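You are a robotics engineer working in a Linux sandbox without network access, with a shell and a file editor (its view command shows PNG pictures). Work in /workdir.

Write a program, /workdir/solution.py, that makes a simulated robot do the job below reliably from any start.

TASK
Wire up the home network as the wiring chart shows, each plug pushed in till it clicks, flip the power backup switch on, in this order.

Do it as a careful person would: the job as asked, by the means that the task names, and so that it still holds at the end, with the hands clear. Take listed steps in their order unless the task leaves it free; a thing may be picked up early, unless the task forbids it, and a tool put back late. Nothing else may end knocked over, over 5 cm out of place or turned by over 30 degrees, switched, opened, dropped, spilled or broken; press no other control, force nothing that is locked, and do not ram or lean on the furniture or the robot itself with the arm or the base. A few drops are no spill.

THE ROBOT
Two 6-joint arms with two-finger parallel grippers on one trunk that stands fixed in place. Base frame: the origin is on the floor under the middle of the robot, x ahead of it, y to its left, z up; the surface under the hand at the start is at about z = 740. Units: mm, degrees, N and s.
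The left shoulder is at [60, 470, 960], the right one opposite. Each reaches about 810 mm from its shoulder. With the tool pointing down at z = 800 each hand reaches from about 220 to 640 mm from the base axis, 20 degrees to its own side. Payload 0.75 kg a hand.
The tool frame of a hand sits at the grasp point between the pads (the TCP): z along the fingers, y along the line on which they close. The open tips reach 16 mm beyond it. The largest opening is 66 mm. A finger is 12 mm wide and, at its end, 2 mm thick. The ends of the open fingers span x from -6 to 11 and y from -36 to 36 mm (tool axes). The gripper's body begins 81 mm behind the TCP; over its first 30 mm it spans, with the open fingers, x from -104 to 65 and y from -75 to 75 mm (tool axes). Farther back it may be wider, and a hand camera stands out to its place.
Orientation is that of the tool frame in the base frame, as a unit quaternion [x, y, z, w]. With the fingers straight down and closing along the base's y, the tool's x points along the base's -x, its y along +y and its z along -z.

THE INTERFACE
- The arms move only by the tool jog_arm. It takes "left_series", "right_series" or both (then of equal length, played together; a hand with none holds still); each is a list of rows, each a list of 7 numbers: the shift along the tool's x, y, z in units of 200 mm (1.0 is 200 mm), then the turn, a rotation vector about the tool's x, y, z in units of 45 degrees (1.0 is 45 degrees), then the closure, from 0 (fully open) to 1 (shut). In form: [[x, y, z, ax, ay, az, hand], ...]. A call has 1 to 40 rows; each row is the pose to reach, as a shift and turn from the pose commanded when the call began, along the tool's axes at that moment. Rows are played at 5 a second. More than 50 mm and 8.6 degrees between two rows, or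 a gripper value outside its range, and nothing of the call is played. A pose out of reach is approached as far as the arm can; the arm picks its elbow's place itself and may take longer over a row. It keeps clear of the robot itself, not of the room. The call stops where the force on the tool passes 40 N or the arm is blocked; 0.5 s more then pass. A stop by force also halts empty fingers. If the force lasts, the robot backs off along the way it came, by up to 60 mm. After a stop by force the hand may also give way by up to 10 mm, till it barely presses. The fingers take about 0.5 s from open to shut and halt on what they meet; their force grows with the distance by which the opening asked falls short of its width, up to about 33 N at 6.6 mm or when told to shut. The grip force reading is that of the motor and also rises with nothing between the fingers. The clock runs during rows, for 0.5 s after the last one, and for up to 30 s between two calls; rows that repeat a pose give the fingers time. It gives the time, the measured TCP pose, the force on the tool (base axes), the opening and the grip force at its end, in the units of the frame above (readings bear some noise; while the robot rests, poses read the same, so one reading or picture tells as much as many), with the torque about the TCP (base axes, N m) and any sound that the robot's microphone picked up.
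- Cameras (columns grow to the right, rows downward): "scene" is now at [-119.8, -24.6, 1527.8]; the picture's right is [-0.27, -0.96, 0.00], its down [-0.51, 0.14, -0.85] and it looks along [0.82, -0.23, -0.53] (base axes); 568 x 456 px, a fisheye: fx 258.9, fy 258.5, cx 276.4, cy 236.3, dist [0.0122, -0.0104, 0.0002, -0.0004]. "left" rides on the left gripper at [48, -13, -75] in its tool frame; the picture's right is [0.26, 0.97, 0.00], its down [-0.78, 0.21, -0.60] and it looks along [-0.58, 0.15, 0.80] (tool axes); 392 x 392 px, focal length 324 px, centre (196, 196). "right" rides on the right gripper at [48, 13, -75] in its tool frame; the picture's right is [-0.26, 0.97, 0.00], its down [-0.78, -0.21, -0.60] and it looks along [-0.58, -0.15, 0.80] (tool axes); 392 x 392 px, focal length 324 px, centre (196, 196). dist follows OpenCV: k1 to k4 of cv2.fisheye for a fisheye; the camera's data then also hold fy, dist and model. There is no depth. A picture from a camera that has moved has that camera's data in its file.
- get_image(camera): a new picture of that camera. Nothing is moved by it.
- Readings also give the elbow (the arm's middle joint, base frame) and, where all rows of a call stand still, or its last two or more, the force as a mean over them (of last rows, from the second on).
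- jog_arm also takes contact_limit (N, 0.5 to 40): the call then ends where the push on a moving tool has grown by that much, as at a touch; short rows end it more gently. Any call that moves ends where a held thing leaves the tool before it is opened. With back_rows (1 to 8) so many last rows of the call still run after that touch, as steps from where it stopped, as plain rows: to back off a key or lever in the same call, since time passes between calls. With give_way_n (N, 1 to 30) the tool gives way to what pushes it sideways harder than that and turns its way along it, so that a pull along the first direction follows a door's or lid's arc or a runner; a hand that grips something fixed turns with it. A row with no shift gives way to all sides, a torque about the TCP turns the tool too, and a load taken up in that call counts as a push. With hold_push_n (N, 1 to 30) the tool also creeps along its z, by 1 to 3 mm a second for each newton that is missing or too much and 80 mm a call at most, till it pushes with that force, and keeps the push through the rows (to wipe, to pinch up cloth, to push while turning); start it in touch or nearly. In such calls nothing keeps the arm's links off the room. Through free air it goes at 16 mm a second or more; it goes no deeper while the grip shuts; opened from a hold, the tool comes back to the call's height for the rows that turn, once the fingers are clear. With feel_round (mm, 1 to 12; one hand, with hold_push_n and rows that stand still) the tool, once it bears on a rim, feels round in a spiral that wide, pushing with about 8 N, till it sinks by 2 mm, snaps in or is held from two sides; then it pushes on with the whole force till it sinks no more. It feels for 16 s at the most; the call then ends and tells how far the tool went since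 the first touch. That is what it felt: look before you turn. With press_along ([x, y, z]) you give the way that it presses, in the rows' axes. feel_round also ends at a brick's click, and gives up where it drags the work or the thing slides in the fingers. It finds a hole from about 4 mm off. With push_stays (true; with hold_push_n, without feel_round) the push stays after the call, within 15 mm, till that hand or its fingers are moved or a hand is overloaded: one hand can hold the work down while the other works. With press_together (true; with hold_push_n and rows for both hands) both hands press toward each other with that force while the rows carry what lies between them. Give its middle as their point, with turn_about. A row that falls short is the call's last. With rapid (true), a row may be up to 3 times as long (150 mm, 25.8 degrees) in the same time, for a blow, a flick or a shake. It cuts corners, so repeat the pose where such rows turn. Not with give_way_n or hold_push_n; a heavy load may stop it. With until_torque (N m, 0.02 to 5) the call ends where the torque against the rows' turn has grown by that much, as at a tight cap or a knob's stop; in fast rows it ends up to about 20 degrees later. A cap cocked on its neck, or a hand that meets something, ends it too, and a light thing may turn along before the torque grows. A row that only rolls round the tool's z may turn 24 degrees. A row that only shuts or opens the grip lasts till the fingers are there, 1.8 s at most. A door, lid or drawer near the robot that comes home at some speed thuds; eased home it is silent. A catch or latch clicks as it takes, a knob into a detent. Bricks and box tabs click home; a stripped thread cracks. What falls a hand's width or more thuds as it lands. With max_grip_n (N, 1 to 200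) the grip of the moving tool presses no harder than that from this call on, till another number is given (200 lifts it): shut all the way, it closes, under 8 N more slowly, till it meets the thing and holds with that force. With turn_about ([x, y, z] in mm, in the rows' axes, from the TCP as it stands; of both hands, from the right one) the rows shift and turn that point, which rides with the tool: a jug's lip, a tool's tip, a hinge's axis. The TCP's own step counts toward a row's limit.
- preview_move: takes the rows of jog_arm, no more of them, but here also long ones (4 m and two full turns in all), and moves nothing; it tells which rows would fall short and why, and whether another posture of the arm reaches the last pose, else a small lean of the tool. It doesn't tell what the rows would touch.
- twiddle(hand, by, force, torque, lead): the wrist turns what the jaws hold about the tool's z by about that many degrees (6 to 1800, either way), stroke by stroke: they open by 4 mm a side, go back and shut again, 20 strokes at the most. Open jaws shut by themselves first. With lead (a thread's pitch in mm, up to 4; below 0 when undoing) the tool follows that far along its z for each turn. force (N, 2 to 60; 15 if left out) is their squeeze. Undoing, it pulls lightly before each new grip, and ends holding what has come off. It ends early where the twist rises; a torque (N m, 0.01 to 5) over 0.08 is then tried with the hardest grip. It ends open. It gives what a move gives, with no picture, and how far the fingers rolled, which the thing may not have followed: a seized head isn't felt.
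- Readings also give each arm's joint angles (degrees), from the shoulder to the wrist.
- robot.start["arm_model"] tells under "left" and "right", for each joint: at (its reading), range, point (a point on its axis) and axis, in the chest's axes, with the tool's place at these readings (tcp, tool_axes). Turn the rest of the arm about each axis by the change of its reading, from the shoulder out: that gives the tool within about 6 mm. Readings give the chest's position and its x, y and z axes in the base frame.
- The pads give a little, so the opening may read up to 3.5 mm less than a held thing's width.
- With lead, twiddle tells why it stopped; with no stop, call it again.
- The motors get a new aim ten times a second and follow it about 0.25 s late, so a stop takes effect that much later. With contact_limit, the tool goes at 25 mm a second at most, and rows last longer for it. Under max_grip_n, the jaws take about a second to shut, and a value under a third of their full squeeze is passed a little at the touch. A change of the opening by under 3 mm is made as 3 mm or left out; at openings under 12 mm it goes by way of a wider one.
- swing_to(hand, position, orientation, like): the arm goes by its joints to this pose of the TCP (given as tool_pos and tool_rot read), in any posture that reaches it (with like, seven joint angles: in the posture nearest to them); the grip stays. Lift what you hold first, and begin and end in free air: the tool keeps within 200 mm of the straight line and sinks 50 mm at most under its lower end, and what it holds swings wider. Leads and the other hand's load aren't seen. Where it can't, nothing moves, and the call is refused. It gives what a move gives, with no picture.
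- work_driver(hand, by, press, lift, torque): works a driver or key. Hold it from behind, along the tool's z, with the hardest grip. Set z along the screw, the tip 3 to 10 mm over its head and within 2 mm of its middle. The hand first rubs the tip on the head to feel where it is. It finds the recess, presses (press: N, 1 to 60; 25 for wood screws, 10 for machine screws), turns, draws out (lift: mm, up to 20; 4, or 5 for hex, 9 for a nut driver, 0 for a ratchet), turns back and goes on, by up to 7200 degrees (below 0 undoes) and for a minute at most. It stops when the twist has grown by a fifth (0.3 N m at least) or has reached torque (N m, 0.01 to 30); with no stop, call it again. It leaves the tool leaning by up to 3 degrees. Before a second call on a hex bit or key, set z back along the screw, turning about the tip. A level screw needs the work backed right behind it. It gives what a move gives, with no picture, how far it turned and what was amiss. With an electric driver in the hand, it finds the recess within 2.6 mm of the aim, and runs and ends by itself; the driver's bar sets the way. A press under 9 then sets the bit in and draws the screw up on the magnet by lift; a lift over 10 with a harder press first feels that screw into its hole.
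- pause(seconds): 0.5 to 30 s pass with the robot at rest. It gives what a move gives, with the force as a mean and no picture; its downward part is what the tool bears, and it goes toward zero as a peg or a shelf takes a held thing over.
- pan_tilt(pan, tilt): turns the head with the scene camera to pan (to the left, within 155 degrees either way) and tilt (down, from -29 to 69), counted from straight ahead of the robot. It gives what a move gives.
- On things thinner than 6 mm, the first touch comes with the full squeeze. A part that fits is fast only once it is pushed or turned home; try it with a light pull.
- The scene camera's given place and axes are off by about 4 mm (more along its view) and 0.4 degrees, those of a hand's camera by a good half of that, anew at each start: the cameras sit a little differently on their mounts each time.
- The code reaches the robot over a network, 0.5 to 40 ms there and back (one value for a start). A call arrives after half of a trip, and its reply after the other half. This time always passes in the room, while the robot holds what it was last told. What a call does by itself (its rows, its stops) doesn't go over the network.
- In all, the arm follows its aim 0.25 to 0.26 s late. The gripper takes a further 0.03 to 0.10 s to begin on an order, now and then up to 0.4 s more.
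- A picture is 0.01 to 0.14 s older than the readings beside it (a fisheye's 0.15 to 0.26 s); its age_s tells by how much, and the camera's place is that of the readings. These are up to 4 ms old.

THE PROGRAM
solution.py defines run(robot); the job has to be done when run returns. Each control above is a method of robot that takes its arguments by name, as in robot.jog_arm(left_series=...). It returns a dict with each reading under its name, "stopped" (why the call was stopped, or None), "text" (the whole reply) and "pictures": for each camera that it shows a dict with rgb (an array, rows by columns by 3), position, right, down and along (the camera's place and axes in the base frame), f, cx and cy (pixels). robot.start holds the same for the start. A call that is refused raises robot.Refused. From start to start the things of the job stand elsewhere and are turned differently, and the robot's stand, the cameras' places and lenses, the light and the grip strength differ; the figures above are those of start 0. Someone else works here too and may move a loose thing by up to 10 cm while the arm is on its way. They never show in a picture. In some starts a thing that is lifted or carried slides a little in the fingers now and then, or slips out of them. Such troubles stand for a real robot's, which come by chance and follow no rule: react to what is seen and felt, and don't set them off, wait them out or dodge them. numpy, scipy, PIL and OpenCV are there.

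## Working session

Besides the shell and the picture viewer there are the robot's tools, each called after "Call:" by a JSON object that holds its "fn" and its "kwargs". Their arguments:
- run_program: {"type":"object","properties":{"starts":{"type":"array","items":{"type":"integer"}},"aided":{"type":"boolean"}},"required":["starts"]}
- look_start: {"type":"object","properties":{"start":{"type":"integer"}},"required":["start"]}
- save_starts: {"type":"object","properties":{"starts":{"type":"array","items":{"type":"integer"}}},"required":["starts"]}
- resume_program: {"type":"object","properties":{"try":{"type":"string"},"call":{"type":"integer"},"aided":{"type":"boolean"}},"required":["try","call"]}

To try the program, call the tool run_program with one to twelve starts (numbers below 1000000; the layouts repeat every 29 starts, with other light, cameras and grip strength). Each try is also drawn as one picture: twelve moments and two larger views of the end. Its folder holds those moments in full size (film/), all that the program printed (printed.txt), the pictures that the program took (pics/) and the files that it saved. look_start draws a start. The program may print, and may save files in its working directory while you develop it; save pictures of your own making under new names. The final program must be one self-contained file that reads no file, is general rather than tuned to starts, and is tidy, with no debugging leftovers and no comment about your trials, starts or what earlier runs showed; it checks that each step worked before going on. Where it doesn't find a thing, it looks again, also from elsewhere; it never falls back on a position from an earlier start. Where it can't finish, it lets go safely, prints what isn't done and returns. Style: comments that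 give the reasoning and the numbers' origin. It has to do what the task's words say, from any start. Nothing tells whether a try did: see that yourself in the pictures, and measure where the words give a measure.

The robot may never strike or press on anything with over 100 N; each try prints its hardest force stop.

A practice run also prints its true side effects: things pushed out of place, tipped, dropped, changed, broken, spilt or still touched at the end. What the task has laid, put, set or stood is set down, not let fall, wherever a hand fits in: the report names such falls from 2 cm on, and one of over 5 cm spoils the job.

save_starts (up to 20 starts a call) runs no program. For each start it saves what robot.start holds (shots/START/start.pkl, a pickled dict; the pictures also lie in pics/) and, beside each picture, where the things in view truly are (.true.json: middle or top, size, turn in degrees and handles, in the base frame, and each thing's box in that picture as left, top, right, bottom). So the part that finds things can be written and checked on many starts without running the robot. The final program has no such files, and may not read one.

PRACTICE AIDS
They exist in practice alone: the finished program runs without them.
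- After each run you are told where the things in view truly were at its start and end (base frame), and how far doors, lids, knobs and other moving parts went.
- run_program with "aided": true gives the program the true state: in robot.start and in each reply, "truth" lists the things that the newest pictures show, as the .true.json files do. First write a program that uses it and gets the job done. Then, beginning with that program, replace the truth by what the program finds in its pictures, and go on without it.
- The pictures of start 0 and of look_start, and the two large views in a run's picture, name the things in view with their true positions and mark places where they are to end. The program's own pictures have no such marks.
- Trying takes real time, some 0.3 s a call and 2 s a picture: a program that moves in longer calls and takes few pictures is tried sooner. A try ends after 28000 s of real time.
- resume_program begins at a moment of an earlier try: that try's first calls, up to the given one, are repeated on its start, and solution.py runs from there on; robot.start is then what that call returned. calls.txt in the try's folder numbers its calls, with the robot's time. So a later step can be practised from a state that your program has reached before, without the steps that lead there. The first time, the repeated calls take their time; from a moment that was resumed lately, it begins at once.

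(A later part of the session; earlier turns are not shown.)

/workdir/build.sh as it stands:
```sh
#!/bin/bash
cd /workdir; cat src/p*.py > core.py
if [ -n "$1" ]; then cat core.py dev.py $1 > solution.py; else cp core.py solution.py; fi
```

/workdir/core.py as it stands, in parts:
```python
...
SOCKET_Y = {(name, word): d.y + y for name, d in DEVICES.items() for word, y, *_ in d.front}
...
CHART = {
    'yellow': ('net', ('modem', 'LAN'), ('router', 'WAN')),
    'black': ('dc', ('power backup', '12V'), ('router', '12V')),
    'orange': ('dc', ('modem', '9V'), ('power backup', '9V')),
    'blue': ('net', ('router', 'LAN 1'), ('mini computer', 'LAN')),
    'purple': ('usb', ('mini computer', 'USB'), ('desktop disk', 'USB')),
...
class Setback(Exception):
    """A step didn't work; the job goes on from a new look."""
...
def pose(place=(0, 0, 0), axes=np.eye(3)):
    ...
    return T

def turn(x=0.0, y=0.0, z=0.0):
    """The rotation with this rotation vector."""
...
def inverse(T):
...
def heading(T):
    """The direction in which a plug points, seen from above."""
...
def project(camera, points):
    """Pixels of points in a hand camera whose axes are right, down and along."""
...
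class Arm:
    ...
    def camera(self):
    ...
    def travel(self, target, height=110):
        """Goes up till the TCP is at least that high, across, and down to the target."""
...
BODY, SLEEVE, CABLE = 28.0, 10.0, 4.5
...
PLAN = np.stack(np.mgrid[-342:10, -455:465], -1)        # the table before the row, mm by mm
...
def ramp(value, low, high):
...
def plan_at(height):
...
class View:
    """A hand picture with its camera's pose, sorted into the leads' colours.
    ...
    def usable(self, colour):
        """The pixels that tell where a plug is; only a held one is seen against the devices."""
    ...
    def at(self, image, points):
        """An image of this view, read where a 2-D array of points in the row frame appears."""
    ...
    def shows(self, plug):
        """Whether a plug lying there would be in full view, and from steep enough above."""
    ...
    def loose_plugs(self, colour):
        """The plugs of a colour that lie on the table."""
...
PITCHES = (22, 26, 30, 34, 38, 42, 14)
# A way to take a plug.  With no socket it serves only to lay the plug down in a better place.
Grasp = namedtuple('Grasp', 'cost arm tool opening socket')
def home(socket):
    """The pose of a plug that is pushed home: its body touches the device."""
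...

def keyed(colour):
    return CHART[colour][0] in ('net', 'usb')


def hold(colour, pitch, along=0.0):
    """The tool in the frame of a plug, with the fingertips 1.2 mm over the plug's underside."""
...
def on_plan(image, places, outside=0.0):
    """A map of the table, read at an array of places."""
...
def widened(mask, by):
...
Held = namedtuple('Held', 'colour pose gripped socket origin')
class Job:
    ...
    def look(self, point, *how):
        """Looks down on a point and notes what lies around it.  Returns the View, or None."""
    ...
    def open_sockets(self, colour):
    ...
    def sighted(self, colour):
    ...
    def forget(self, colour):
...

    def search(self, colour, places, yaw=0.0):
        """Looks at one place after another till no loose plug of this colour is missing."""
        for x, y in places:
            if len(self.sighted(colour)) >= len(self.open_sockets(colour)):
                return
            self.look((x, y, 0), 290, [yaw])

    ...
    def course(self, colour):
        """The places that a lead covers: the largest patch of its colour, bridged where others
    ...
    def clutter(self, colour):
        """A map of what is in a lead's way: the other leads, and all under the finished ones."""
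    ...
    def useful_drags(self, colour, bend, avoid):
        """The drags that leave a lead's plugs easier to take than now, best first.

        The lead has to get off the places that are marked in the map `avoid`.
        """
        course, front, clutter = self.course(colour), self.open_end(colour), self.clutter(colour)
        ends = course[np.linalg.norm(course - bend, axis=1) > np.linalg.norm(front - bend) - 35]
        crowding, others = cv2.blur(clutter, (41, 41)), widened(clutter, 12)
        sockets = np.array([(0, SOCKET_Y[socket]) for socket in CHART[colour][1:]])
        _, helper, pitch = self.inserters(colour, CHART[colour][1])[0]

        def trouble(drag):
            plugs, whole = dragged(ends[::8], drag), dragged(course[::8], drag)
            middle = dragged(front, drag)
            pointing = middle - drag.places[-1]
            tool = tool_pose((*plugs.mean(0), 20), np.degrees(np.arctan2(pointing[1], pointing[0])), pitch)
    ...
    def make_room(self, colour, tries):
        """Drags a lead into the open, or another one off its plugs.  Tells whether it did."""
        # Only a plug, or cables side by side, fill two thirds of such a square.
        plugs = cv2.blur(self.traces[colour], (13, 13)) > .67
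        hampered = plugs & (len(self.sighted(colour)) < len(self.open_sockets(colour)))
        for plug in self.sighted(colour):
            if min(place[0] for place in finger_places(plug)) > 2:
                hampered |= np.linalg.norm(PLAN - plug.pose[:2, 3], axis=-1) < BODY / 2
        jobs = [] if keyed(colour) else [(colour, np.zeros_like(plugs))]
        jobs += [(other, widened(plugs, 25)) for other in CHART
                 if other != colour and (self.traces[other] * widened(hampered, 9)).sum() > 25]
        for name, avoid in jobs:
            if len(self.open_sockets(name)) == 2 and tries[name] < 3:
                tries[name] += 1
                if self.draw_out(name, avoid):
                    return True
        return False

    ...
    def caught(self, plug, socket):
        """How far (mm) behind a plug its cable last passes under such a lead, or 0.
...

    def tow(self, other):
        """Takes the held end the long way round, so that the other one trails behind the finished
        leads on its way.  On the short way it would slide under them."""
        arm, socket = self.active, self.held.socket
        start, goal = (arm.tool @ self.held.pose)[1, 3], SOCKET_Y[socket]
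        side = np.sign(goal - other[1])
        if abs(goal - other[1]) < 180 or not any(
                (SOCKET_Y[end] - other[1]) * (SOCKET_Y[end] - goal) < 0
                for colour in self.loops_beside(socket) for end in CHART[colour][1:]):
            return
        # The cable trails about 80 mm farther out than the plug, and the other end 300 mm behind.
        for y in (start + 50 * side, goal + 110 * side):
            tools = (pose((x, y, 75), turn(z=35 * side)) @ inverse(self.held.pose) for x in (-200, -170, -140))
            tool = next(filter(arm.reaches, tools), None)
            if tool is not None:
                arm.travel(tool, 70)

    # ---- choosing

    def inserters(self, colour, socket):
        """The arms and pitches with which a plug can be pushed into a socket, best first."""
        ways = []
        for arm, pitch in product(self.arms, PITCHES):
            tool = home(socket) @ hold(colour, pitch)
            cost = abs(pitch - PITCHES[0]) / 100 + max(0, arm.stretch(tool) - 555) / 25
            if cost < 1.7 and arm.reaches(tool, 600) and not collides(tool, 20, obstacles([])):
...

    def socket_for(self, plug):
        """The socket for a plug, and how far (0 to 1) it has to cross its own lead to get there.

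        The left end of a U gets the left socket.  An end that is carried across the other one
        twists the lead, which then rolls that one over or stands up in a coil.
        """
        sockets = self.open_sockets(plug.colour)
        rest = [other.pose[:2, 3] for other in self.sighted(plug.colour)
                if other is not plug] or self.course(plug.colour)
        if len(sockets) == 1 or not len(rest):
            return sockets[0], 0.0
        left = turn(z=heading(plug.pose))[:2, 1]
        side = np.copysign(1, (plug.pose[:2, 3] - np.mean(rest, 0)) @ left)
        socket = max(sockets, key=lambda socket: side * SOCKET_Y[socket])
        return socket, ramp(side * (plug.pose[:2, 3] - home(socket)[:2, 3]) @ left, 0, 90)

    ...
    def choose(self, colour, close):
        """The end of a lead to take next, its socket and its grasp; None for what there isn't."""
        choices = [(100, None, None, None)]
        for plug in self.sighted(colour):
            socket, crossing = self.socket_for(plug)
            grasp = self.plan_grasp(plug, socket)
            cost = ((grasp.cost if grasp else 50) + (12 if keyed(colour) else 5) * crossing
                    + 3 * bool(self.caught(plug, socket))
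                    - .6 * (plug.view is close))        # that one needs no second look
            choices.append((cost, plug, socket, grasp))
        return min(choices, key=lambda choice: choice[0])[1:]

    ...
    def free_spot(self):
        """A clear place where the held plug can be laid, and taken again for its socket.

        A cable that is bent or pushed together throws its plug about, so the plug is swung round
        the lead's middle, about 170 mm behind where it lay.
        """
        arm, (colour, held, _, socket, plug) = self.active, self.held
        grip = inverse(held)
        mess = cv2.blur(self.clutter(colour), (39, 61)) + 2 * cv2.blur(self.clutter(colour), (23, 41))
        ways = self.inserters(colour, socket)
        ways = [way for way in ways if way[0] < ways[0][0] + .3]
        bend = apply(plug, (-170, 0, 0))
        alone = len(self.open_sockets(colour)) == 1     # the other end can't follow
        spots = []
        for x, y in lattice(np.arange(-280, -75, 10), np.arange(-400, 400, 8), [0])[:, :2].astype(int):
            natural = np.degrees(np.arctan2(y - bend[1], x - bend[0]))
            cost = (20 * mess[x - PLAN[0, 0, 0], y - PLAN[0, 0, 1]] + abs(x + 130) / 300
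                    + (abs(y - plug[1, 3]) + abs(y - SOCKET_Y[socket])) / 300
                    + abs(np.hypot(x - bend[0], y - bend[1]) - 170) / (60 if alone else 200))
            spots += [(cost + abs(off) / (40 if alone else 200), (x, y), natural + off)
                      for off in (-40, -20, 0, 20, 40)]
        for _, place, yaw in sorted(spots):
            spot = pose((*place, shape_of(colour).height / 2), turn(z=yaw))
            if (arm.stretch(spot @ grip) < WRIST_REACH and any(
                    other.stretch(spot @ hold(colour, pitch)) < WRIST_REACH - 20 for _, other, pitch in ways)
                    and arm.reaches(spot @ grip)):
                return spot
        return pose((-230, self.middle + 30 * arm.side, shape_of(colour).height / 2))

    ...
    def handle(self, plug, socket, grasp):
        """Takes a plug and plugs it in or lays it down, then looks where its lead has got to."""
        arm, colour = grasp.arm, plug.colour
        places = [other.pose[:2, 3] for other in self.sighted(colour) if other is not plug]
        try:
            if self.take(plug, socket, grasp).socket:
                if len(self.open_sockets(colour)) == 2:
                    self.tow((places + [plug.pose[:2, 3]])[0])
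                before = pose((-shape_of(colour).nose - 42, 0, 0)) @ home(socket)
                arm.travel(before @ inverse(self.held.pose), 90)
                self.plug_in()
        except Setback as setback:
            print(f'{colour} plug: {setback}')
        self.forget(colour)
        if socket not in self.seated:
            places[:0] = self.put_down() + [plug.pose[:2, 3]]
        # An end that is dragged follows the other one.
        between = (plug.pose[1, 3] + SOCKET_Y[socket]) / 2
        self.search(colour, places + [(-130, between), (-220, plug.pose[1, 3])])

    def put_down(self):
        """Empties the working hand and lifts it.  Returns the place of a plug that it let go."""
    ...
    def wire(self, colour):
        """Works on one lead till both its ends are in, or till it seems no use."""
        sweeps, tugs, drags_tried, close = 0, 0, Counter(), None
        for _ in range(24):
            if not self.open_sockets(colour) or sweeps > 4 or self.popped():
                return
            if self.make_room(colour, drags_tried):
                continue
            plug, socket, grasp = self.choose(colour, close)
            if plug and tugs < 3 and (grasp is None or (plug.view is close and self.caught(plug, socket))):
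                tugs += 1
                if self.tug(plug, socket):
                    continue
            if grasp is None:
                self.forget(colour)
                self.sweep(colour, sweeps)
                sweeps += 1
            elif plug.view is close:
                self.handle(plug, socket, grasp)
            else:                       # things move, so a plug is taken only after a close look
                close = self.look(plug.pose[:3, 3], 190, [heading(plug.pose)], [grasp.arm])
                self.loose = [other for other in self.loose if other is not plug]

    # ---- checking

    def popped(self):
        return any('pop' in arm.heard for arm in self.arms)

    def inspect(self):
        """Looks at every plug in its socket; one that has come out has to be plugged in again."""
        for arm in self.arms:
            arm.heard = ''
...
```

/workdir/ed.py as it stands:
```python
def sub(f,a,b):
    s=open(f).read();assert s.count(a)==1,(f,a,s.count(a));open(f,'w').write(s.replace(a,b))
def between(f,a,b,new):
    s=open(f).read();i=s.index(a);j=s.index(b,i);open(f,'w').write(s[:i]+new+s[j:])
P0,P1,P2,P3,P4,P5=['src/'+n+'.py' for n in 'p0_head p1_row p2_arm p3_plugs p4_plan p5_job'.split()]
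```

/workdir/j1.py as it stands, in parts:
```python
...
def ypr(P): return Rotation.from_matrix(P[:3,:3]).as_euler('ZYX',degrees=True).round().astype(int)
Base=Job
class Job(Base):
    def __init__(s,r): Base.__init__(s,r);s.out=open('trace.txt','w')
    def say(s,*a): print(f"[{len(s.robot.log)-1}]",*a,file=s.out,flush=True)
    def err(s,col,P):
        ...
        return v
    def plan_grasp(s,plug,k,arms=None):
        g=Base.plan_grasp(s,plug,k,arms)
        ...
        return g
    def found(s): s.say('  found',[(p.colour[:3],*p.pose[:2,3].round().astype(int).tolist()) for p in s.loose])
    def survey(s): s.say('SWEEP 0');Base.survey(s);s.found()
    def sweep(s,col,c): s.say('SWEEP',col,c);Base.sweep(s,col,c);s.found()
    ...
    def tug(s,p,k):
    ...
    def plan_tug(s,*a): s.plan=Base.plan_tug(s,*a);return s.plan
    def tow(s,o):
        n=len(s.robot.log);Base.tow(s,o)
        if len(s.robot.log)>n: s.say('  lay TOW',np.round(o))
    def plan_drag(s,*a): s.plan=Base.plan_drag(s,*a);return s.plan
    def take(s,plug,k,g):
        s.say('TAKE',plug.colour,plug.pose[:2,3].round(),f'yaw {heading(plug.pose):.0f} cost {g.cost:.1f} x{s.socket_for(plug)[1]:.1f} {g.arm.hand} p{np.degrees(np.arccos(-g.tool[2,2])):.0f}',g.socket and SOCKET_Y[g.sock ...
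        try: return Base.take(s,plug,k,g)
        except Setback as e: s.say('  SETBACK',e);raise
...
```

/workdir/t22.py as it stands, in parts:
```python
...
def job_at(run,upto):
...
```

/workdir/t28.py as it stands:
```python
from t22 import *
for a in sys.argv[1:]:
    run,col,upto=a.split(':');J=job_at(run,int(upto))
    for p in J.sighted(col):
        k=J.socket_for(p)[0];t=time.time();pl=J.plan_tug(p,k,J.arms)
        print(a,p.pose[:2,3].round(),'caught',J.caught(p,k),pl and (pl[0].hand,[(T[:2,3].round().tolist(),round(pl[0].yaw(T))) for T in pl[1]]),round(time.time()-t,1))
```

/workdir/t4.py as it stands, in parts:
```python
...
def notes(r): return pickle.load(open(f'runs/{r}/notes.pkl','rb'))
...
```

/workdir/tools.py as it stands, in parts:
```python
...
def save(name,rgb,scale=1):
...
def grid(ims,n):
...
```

View /workdir/v/a.png

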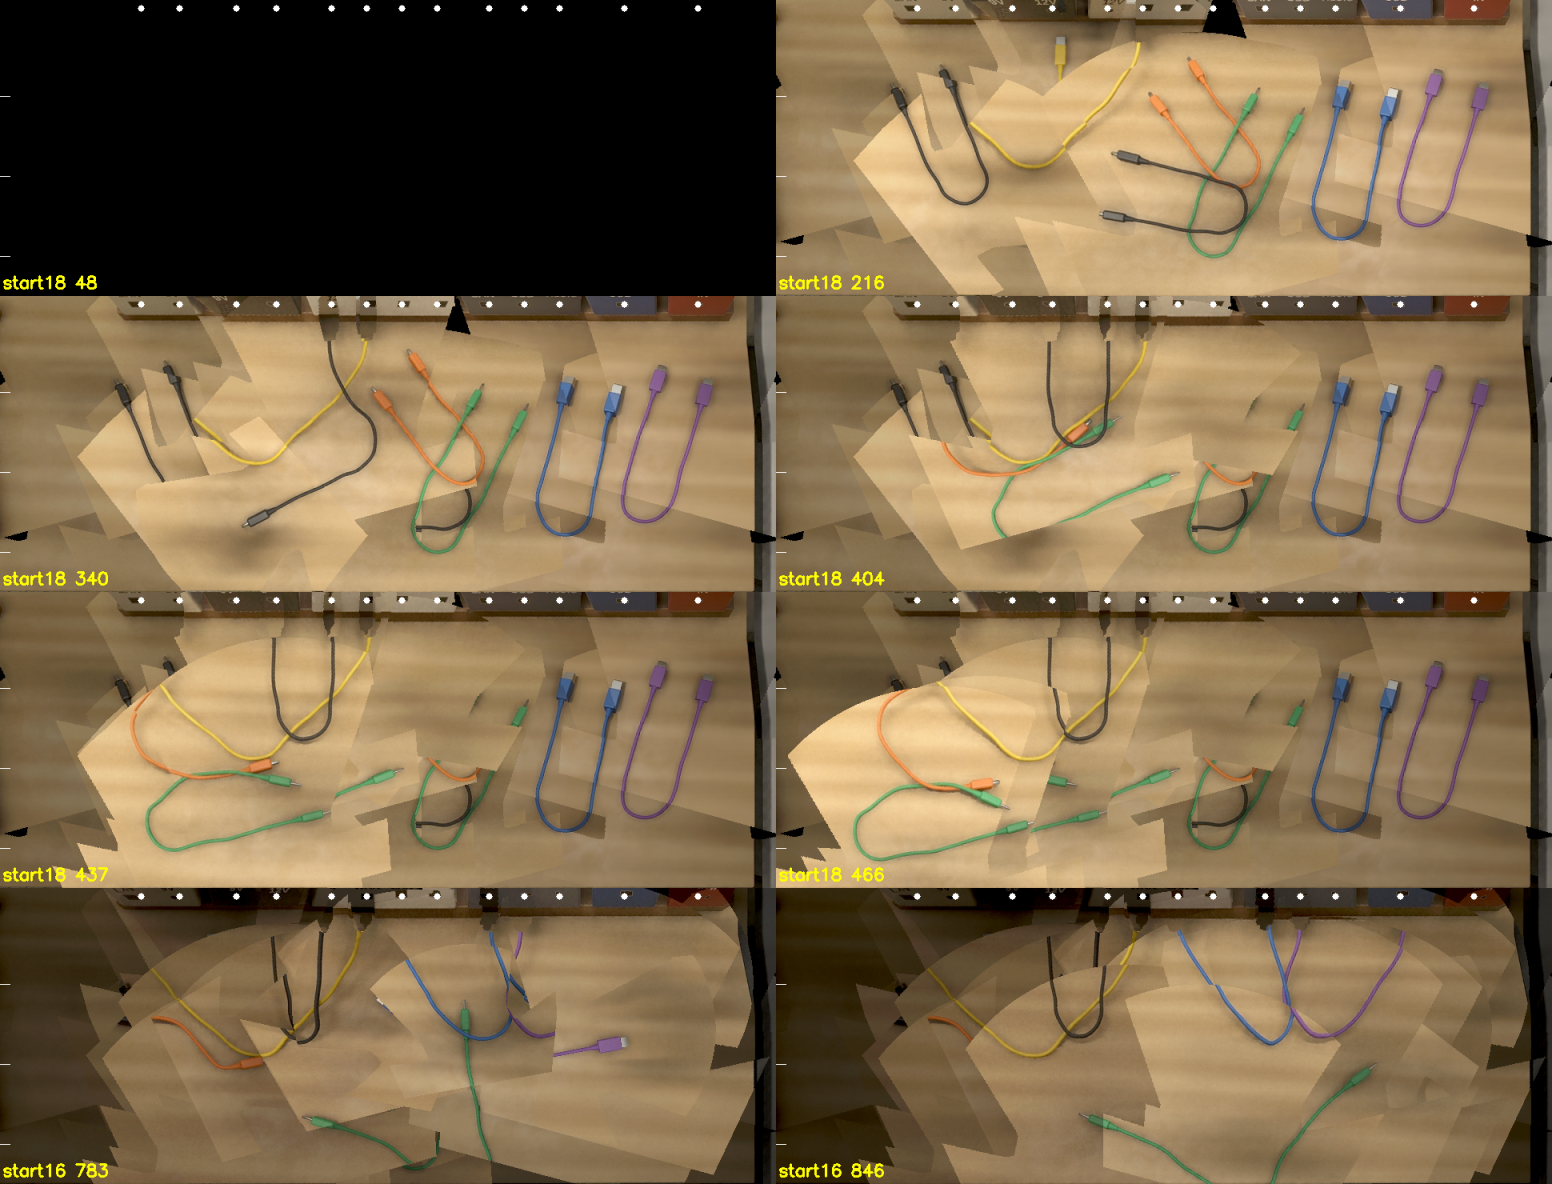

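```bash
cd /workdir; python tr.py 027_start16 -a | sed -n 9,19p | cut -c1-170; python t30.py 027_start16:54,460,600,783,818,846,905,1120; cp v/a.png v/b.png; python t9.py 027_start16 780 816 820 898 912 926
```

```text
   [328] black [-228 171] yaw 108 x0.0 left p22 135 room [14 14] cov 0 end 2 [108 -1 6] H
   [404] DRAG orange from call 377 left [(-149, 21, -136), (-317, 220, -132), (-326, 219, -129)] -> [(-227, 159, -1), (-232, 99, 5)]
   [407] orange [-227 158] yaw -1 x0.0 left p22 256 room [14 14] cov 0 end 1 [-1 1 2] H
   [461] orange [-199 167] yaw -79 x0.0 left p22 185 room [1 14] cov 8 end 2 [-79 -1 3] b H
   [529] blue [-190 -242] yaw 44 x0.0 right p22 -131 room [13 14] cov 0 end 1 [44 3 -2] H
   [586] SWEEP blue 0 n=5
   [596] blue [-69 -80] yaw 25 x0.0 right p26 None room [14 14] cov 0 end 2 [25 0 -1] lay [-130 -16] 56
   [628] blue [-129 -14] yaw 55 x0.0 left p26 -22 room [14 14] cov 0 end 2 [55 3 3] H
   [681] purple [-122 -273] yaw -78 x0.0 right p22 -175 room [14 14] cov 0 end 1 [-78 1 -3] H
   [734] purple [-175 -281] yaw -79 x0.0 right p22 -300 room [14 14] cov 0 end 2 [-79 1 -2] H
   [783] green [-146 -101] yaw 2 x0.0 right p22 -392.5 room [1 0] cov 5 end 1 [2 2 -3] lay [-220 -248] -55
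```

View /workdir/v/b.png

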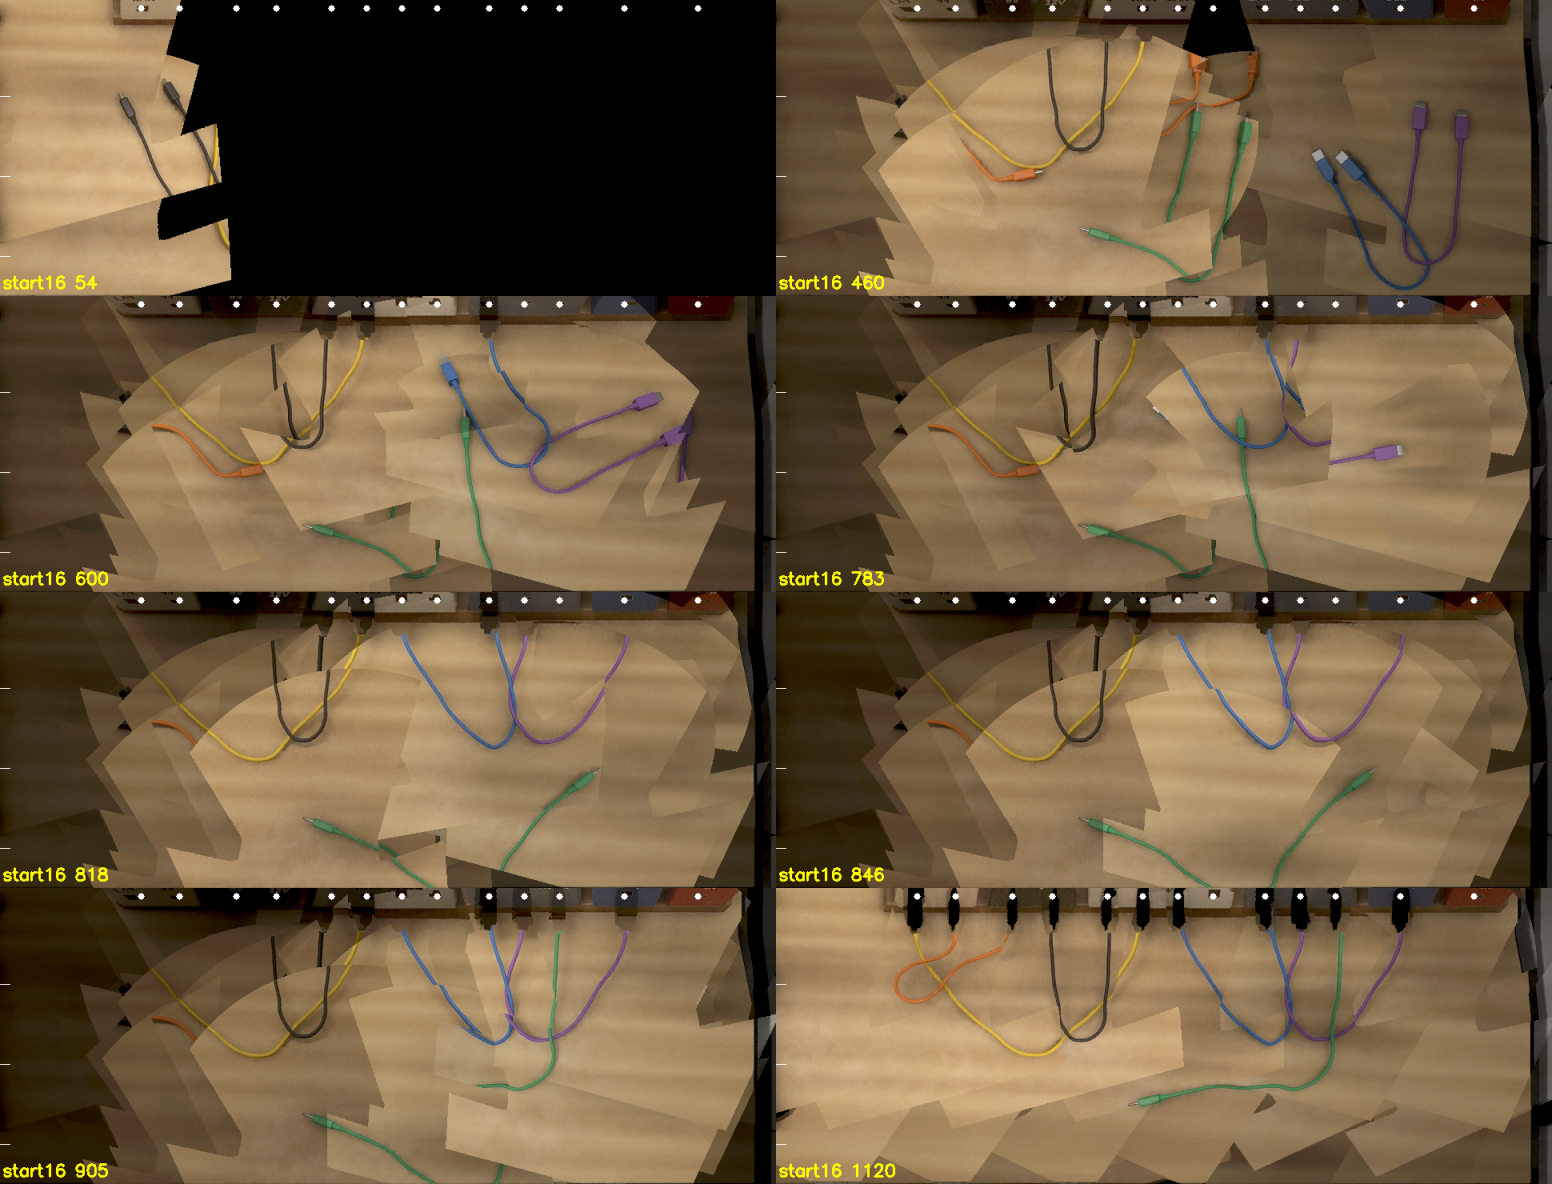

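```bash
cd /workdir; cat > t31.py <<'E'
from t4 import *
run,col,a,b=sys.argv[1],sys.argv[2],int(sys.argv[3]),int(sys.argv[4]);ims=[]
F=C.fit_lying
for n in notes(run):
    if not(a<=n['call']<=b) or n['tag']!='look': continue
    v=C.View(n['rgb'],n['camera'],n['free']);log=[]
    T=[t for t in n['truth'] or [] if t['name'].startswith(col) and t['name'].endswith('plug')]
    def f(*a,**k):
        r=F(*a,**k);log.append((r[0][:2,3].round().tolist(),round(C.heading(r[0])),round(r[1],2),v.shows(r[0])));return r
    C.fit_lying=f;r=v.loose_plugs(col)
    signs=(2*C.ramp(v.share[col],.35,.6)-1)*v.usable(col);pl=v.at(signs,C.plan_at(5));m=cv2.blur(pl,(7,7))
    print(n['call'],len(r),'max',m.max().round(2),C.PLAN[np.unravel_index(m.argmax(),m.shape)],log,[((t['centre']-n['origin']).round().tolist(),t['tilt']) for t in T])
    if m.max()>.4:
        p=C.project(n['camera'],(*C.PLAN[np.unravel_index(m.argmax(),m.shape)],5)).astype(int).clip(40,352)
        cut=lambda im:cv2.resize(im[p[1]-40:p[1]+40,p[0]-40:p[0]+40],None,fx=3,fy=3,interpolation=cv2.INTER_NEAREST)
        ims.append(np.vstack([cut(n['rgb']),cut(np.dstack([np.uint8(255*v.share[col])]*3))]))
save('a',grid(ims[:6],6))
E
python t31.py 027_start16 green 915 945
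```

```text
915 0 max 0.0 [-342 -455] [] [([-12.0, -219.0, 40.0], 90)]
918 0 max 0.0 [-342 -272] [] []
920 0 max 0.56 [ -16 -223] [] [([-12.0, -219.0, 40.0], 90)]
922 0 max 1.0 [-244    7] [([-242.0, -3.0], -86, np.float64(0.69), np.False_), ([-241.0, 0.0], 103, np.float64(0.75), np.False_)] [([-245.0, 14.0, 5.0], 90), ([-12.0, -219.0, 40.0], 90)]
925 0 max 1.0 [-247   20] [([-244.0, 12.0], 103, np.float64(0.9), np.False_)] [([-245.0, 14.0, 5.0], 90), ([-12.0, -219.0, 40.0], 90)]
927 0 max 0.0 [-342 -455] [] []
929 0 max 0.0 [-342 -455] [] [([-245.0, 14.0, 5.0], 90), ([-12.0, -219.0, 40.0], 90)]
932 0 max 0.0 [-342 -455] [] []
934 0 max 0.46 [-182 -211] [] [([-12.0, -219.0, 40.0], 90)]
936 0 max 0.47 [-161 -213] [] []
939 0 max 0.48 [-234  -40] [] []
941 0 max 0.0 [-342 -455] [] []
943 0 max 0.0 [-342 -455] [] []
```

View /workdir/v/a.png

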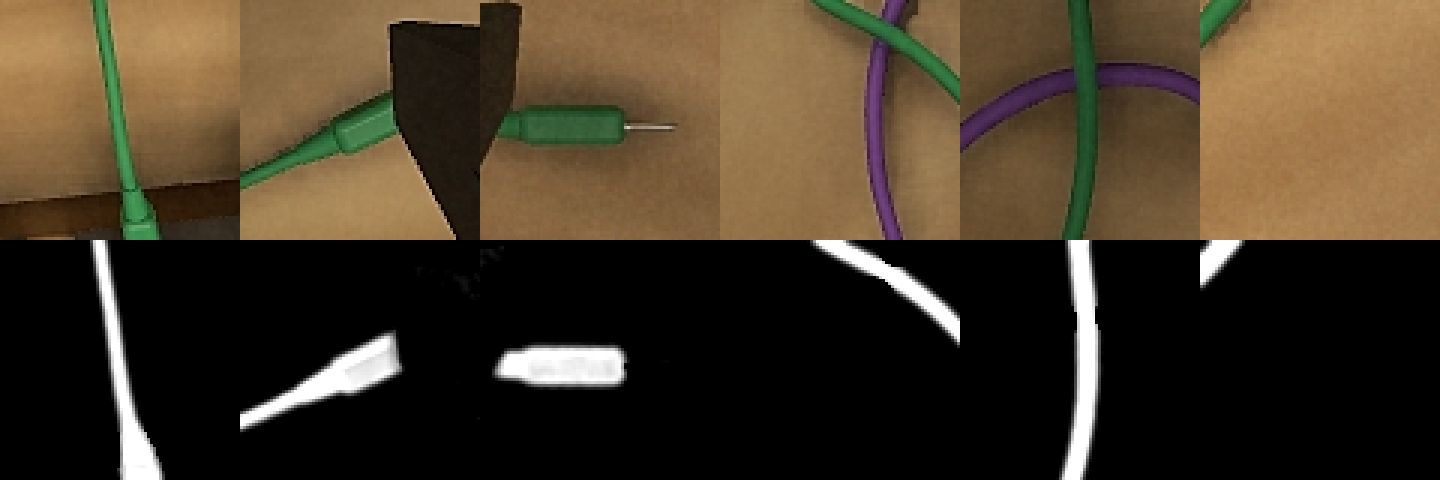

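```bash
cd /workdir; python t9.py 027_start18 469 502 509 580 584 587 596 612 660 785 834 841
```

```text
(no output)
```

View /workdir/v/a.png

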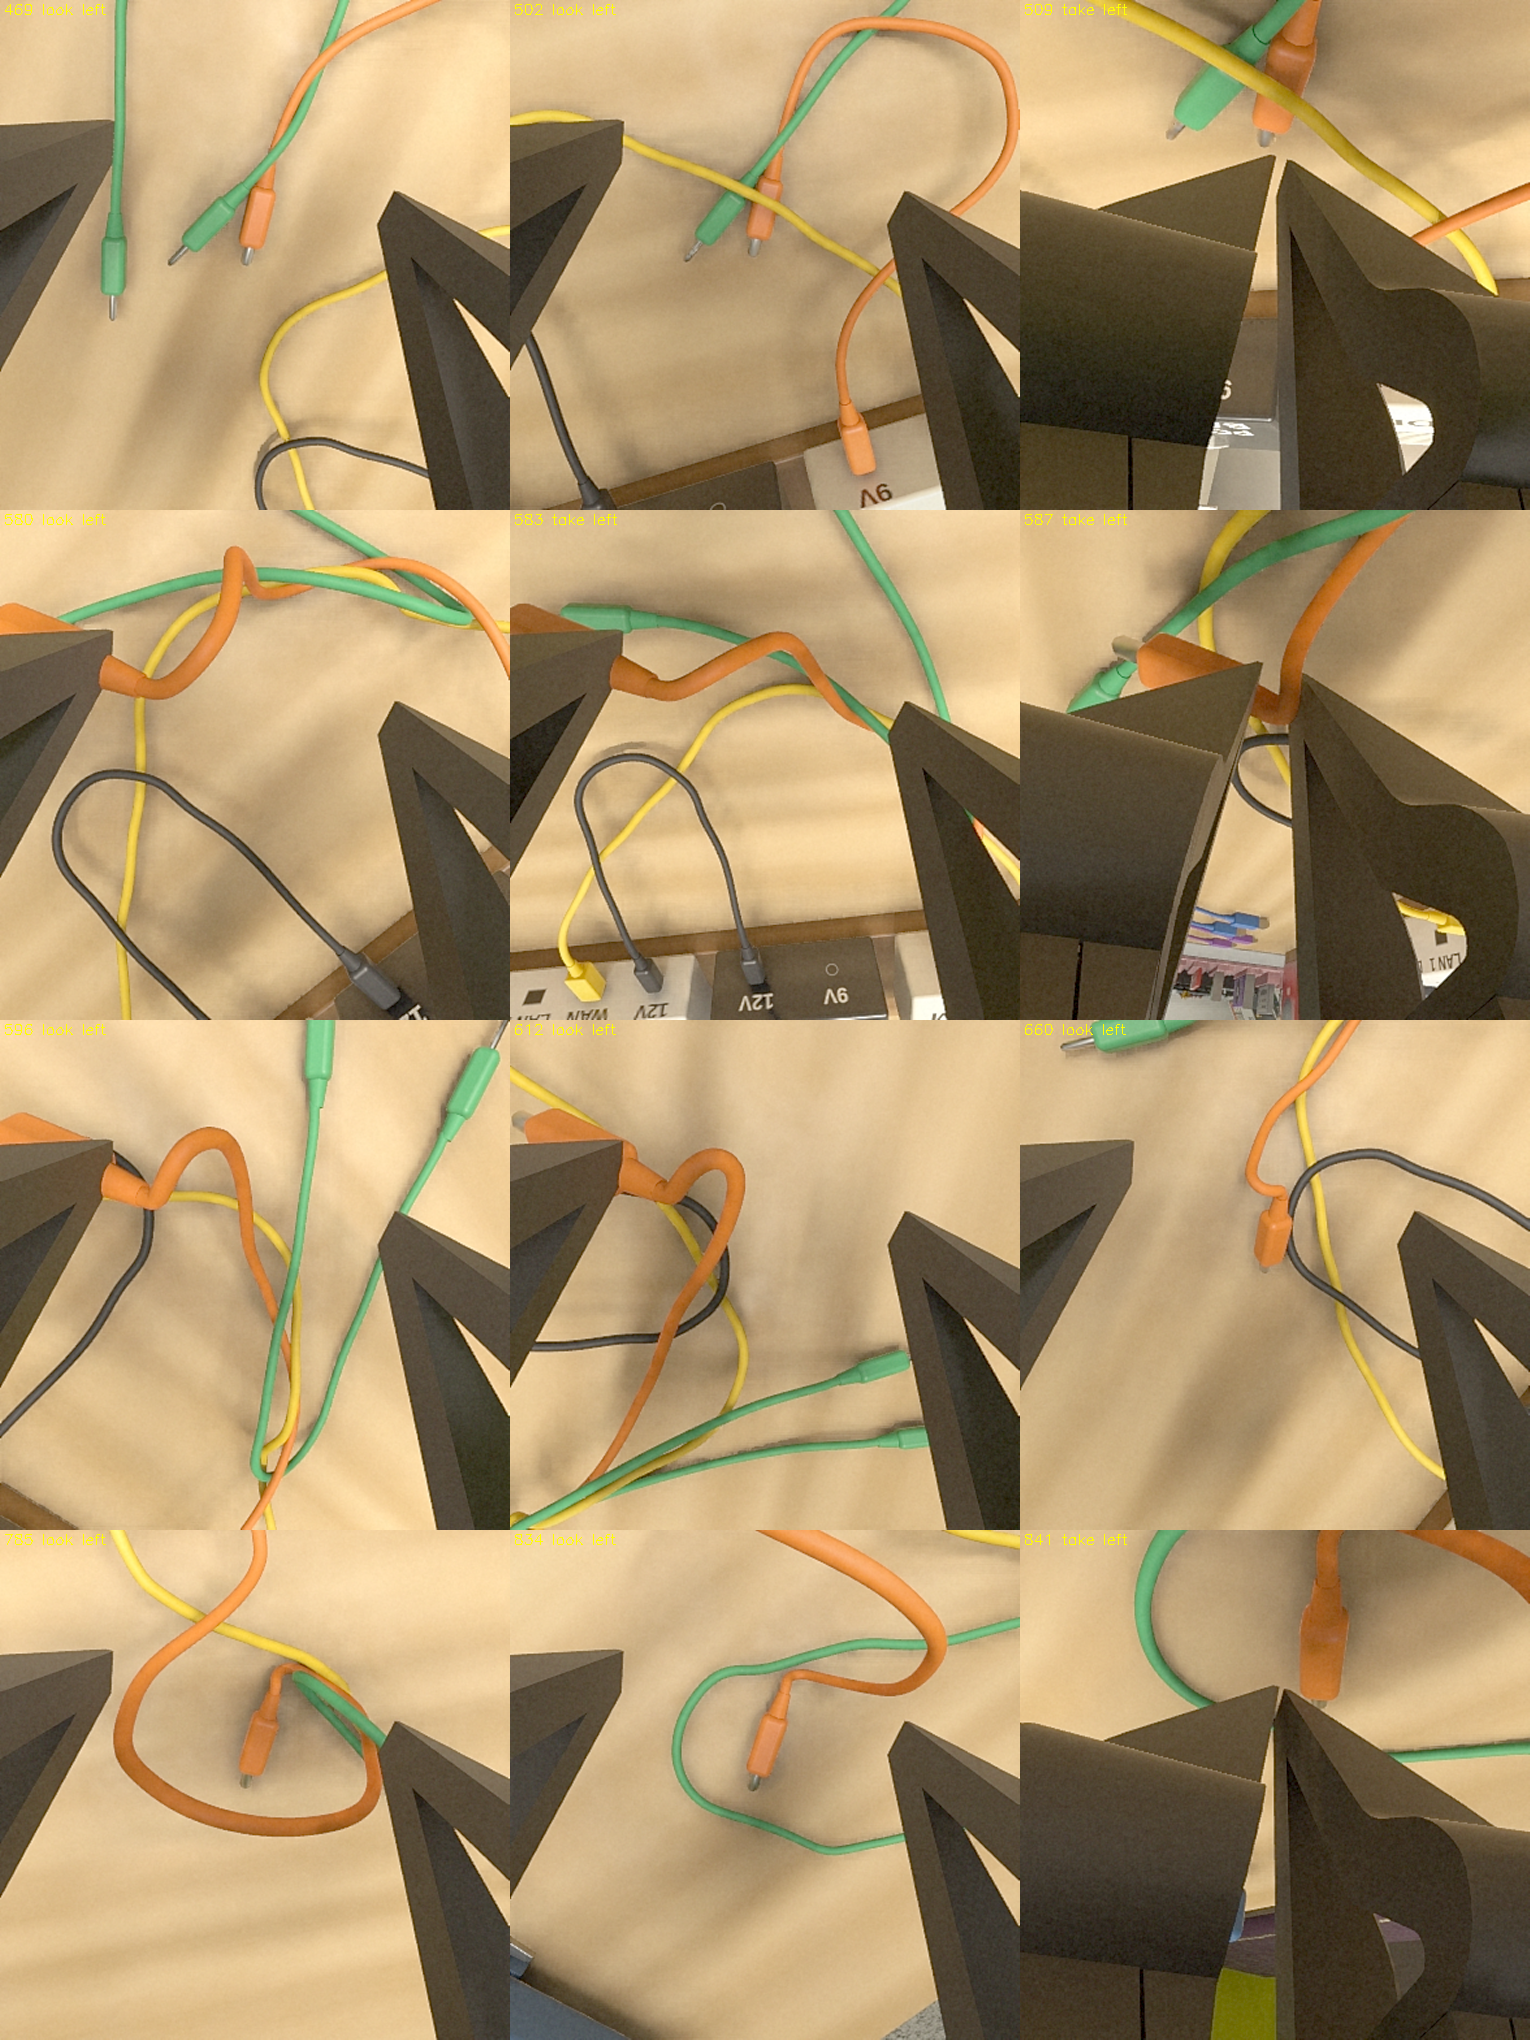

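```bash
cd /workdir; cp -r src src_027; python - <<'E'
from ed import *
between(P5,"    def search(self","    def survey",'''    def missing(self, colour):
        return len(self.sighted(colour)) < len(self.open_sockets(colour))

    def search(self, colour, places):
        """Looks at one place after another till no loose plug of this colour is missing."""
        for x, y in places:
            if self.missing(colour):
                self.look((x, y, 0), 290)

    def sweep(self, colour, yaw):
        """Searches the whole table, first along the lead's cable and before its socket."""
        self.forget(colour)
        socket = np.linalg.norm(PLAN - (-130, SOCKET_Y[self.open_sockets(colour)[0]]), axis=-1) < 2
        unseen = (np.abs(PLAN - (-170, 5)) < (155, 435)).all(-1)
        for _ in range(20):
            if not (self.missing(colour) and unseen.any()):
                return
            away = cv2.distanceTransform(np.uint8((self.traces[colour] < .5) & ~socket), cv2.DIST_L2, 3)
            x, y = PLAN[unseen][away[unseen].argmin()]
            unseen &= np.linalg.norm(PLAN - (x, y), axis=-1) > 50
            view = self.look((np.clip(x, -250, -60), y, 0), 290, [yaw])
            if view:                    # a plug is found only where 30 mm show all round it
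                hidden = view.at(view.known, plan_at(CABLE)) < .9
                unseen &= widened(hidden, 30) | (np.linalg.norm(PLAN - view.camera[:2, 3], axis=-1) > 300)

''')
sub(P5,"        hampered = plugs & (len(self.sighted(colour)) < len(self.open_sockets(colour)))","        hampered = plugs & self.missing(colour)")
sub(P5,"        ends = course[np.linalg.norm(course - bend, axis=1) > np.linalg.norm(front - bend) - 35]\n",
"        away = np.linalg.norm(course - bend, axis=1)\n        ends = course[away > min(np.linalg.norm(front - bend), away.max()) - 35]\n")
between(P5,"    def tow(self","    # ---- choosing",'''    def carrying(self, place, yaw):
        """The hand's pose with the held plug at a place, or None.  Tipping it up gives more reach."""
        tools = (pose(place, turn(z=yaw) @ turn(y=-tip)) @ inverse(self.held.pose) for tip in (0, 20, 40))
        return next(filter(self.active.reaches, tools), None)

    def lift_out(self):
        """Lifts the held lead till it hangs free, which slips it out of the others and untwists it,
        and lays it out behind the finished ones.  Returns where its free end is to be expected."""
        arm, (colour, held, _, socket, origin) = self.active, self.held
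        side, height = outward(colour, socket), HANGING[CHART[colour][0]]

        def first_in_reach(*steps):     # farther to the arm's own side if need be
            for shift in np.arange(0, 501, 25) * arm.side:
                tools = [self.carrying((x, y + shift, z), yaw) for x, y, z, yaw in steps]
                if all(tool is not None for tool in tools):
                    return shift, tools
            raise Setback('the lead can\\'t be lifted out')

        _, (over,) = first_in_reach((np.clip(origin[0, 3], -230, -160), origin[1, 3], height, 0))
        shift, (high, low) = first_in_reach((-220, SOCKET_Y[socket] - 130 * side, height, 45 * side),
                                            (-185, SOCKET_Y[socket] + 100 * side, 75, 35 * side))
        arm.travel(over, 70)
        arm.move(high)
        arm.move(low)
        self.held = self.held._replace(origin=low @ held)
        return landing(colour, socket) + (0, shift)

''')
sub(P4,'''def keyed(colour):''','''def outward(colour, socket):
    """1 for the left one of a lead's two sockets, -1 for the right one."""
    return 1 if socket == CHART[colour][1] else -1


def landing(colour, socket):
    """Where the free end of a lead comes to lie that is lifted out and plugged into this socket."""
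    return np.array([-230, SOCKET_Y[socket] - 150 * outward(colour, socket)])


def keyed(colour):''')
sub(P4,'''# A way to take a plug.''','''HANGING = {'dc': 380, 'jack': 430}      # held this high, a lead's other end is off the table
# A way to take a plug.''')
between(P5,"    def socket_for(self, plug):","    def plan_grasp",'''    def sockets_for(self, plug):
        """The sockets that a plug may go to, each with a cost."""
        colour, sockets = plug.colour, self.open_sockets(plug.colour)
        if self.liftable(colour):
            crowding = cv2.blur(self.clutter(colour), (61, 141))
            return [(socket, 8 * on_plan(crowding, landing(colour, socket))[0]) for socket in sockets]
        rest = [other.pose[:2, 3] for other in self.sighted(colour)
                if other is not plug] or self.course(colour)
        if len(sockets) == 1 or not len(rest):
            return [(sockets[0], 3 * bool(self.caught(plug, sockets[0])))]
        # The left end of a U gets the left socket.  An end that is carried across the other one
        # twists the lead, which then rolls that one over or stands up in a coil.
        left = turn(z=heading(plug.pose))[:2, 1]
        side = np.copysign(1, (plug.pose[:2, 3] - np.mean(rest, 0)) @ left)
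        socket = max(sockets, key=lambda socket: side * SOCKET_Y[socket])
        crossing = ramp(side * (plug.pose[:2, 3] - home(socket)[:2, 3]) @ left, 0, 90)
        return [(socket, 12 * crossing + 3 * bool(self.caught(plug, socket)))]

    def liftable(self, colour):
        """Whether a lead may be lifted out: it is loose, and it doesn't matter how its plugs land."""
        return not keyed(colour) and len(self.open_sockets(colour)) == 2

''')
between(P5,"        choices = [(100, None, None, None)]","        return min(choices",'''        choices = [(100, None, None, None)]
        for plug in self.sighted(colour):
            for socket, cost in self.sockets_for(plug):
                grasp = self.plan_grasp(plug, socket)
                # A plug in the close view needs no second look.
                choices.append((cost + (grasp.cost if grasp else 50) - .6 * (plug.view is close),
                                plug, socket, grasp))
''')
sub(P5,'''            if self.take(plug, socket, grasp).socket:
                if len(self.open_sockets(colour)) == 2:
                    self.tow((places + [plug.pose[:2, 3]])[0])
''','''            grasp = self.take(plug, socket, grasp)
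            if self.liftable(colour):
                places.insert(0, self.lift_out())
            if grasp.socket:
''')
sub(P5,'''        """Takes a plug and plugs it in or lays it down, then looks where its lead has got to."""
        arm, colour = grasp.arm, plug.colour
''','''        """Takes a plug and plugs it in or lays it down, then looks where its lead has got to.

        Tells whether all went as planned.
        """
        arm, colour, went_well = grasp.arm, plug.colour, True
''')
sub(P5,'''            print(f'{colour} plug: {setback}')
''','''            print(f'{colour} plug: {setback}')
            went_well = False
''')
sub(P5,'''(-220, plug.pose[1, 3])])
''','''(-220, plug.pose[1, 3])])
        return went_well
''')
between(P5,"        sweeps, tugs, drags_tried, close = 0","    # ---- checking",'''        sweeps, tugs, mishaps, drags_tried, close = 0, 0, 0, Counter(), None
        for _ in range(24):
            if not self.open_sockets(colour) or sweeps > 2 or self.popped():
                return
            plug, socket, grasp = self.choose(colour, close)
            ready = self.liftable(colour) and grasp and grasp.cost < 5 and mishaps < 2
            if not ready and self.make_room(colour, drags_tried):
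                continue
            if plug and not ready and tugs < 3 and (
                    grasp is None or mishaps > 1 or (plug.view is close and self.caught(plug, socket))):
                tugs, mishaps = tugs + 1, 0
                if self.tug(plug, socket):
                    continue
            if grasp is None:
                self.sweep(colour, (0, -40, 40)[sweeps])
                sweeps += 1
            elif plug.view is close:
                mishaps += not self.handle(plug, socket, grasp)
            else:                       # things move, so a plug is taken only after a close look
                close = self.look(plug.pose[:3, 3], 190, [heading(plug.pose)], [grasp.arm])
                self.loose = [other for other in self.loose if other is not plug]

''')
sub(P5,'''        alone = len(self.open_sockets(colour)) == 1     # the other end can't follow
''','''        fixed = [SOCKET_Y[end] for end in CHART[colour][1:] if end in self.seated]
''')
sub(P5,'''(60 if alone else 200))
            spots += [(cost + abs(off) / (40 if alone else 200), (x, y), natural + off)''','''(60 if fixed else 200)
                    + sum(2 * ramp(np.hypot(x, y - end), 190, 130) for end in fixed))
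            spots += [(cost + abs(off) / (40 if fixed else 200), (x, y), natural + off)''')
between('j1.py',"    def tow(s,o):","    def plan_drag(s,*a)","""    def lift_out(s):
        a=s.active;M=a.move;n=[]
        def move(T,*k,**kw):
            M(T,*k,**kw);P=T@s.held[1]
            if P[2,3]>300: n.append((*P[:3,3].round().astype(int).tolist(),ypr(P)[1].item()))
            if FILM and P[2,3]>70: cv2.imwrite(f'lift_{len(s.robot.log):04}.png',s.robot.get_image(camera='scene')['pictures']['scene']['rgb'][...,::-1])
        a.move=move
        try: r=Base.lift_out(s)
        finally: del a.move
        s.say('  lay LIFT',*n,r);return r
    def wire(s,c):
        if c in ONLY: Base.wire(s,c)
""")
sub('j1.py',"Base=Job\n","Base=Job\nFILM=True\nONLY=('yellow','black','orange')\n")
sub('j1.py'," x{s.socket_for(plug)[1]:.1f}"," x{dict(s.sockets_for(plug)).get(k,-1):.1f}")
E
./build.sh j1.py; sed -i 's/J.socket_for(p)\[0\]/J.sockets_for(p)[0][0]/' t28.py
cat > t32.py <<'E'
from t22 import *
# offline: reachability of lift_out for all sockets and row offsets
for run in ('027_start14','027_start9','027_start11'):
  J=job_at(run,100)
  for col in ('black','orange','green'):
    for k in C.CHART[col][1:]:
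      for a in J.arms:
        if a.hand=='right' and col!='green': continue
        J.active=a;L=[];h=C.inverse(C.hold(col,22));J.held=C.Held(col,h,h,k,C.pose((-100,dict(black=330,orange=0,green=-80)[col],5)))
        a.move=a.travel=lambda T,*x:L.append((*(T@h)[:2,3].round().astype(int).tolist(),round(np.degrees(np.arcsin((T@h)[2,0])))))
        try: r=J.lift_out()
        except C.Setback as e: r=e
        print(round(J.middle),col,C.SOCKET_Y[k],a.hand,L,r)
E
python t32.py
```

```text
15 black 135 left [(-160, 330, 0), (-220, 130, 20), (-185, 360, 0)] [-230  110]
15 black 66 left [(-160, 330, 0), (-220, 196, 0), (-185, -34, 0)] [-230  216]
15 orange 256 left [(-160, 0, 40), (-220, 126, 20), (-185, 356, 0)] [-230  106]
15 orange 185 left [(-160, 0, 40), (-220, 315, 0), (-185, 85, 0)] [-230  335]
15 green -219 left [] the lead can't be lifted out
15 green -219 right [(-160, -80, 20), (-220, -349, 0), (-185, -119, 0)] [-230 -369]
15 green -392.5 left [(-160, 20, 40), (-220, 63, 20), (-185, -168, 40)] [-230.    82.5]
15 green -392.5 right [(-160, -80, 20), (-220, -262, 0), (-185, -492, 0)] [-230.  -242.5]
-85 black 135 left [(-160, 330, 0), (-220, 30, 20), (-185, 260, 0)] [-230   10]
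-85 black 66 left [(-160, 330, 0), (-220, 196, 0), (-185, -34, 0)] [-230  216]
-85 orange 256 left [(-160, 0, 0), (-220, 126, 0), (-185, 356, 0)] [-230  106]
-85 orange 185 left [(-160, 0, 0), (-220, 315, 0), (-185, 85, 0)] [-230  335]
-85 green -219 left [(-160, -80, 40), (-220, 76, 20), (-185, 306, 0)] [-230   56]
-85 green -219 right [(-160, -105, 40), (-220, -349, 0), (-185, -119, 0)] [-230 -369]
-85 green -392.5 left [(-160, -80, 40), (-220, -38, 20), (-185, -268, 40)] [-230.   -17.5]
-85 green -392.5 right [(-160, -105, 40), (-220, -262, 0), (-185, -492, 0)] [-230.  -242.5]
-185 black 135 left [(-160, 330, 0), (-220, 5, 0), (-185, 235, 0)] [-230  -15]
-185 black 66 left [(-160, 330, 0), (-220, 196, 0), (-185, -34, 0)] [-230  216]
-185 orange 256 left [(-160, 0, 0), (-220, 126, 0), (-185, 356, 0)] [-230  106]
-185 orange 185 left [(-160, 0, 0), (-220, 315, 0), (-185, 85, 0)] [-230  335]
-185 green -219 left [(-160, -80, 20), (-220, -24, 20), (-185, 206, 0)] [-230  -44]
-185 green -219 right [(-160, -205, 40), (-220, -349, 0), (-185, -119, 0)] [-230 -369]
-185 green -392.5 left [(-160, -80, 20), (-220, -138, 20), (-185, -368, 40)] [-230.  -117.5]
-185 green -392.5 right [(-160, -205, 40), (-220, -338, 40), (-185, -568, 0)] [-230.  -317.5]
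```

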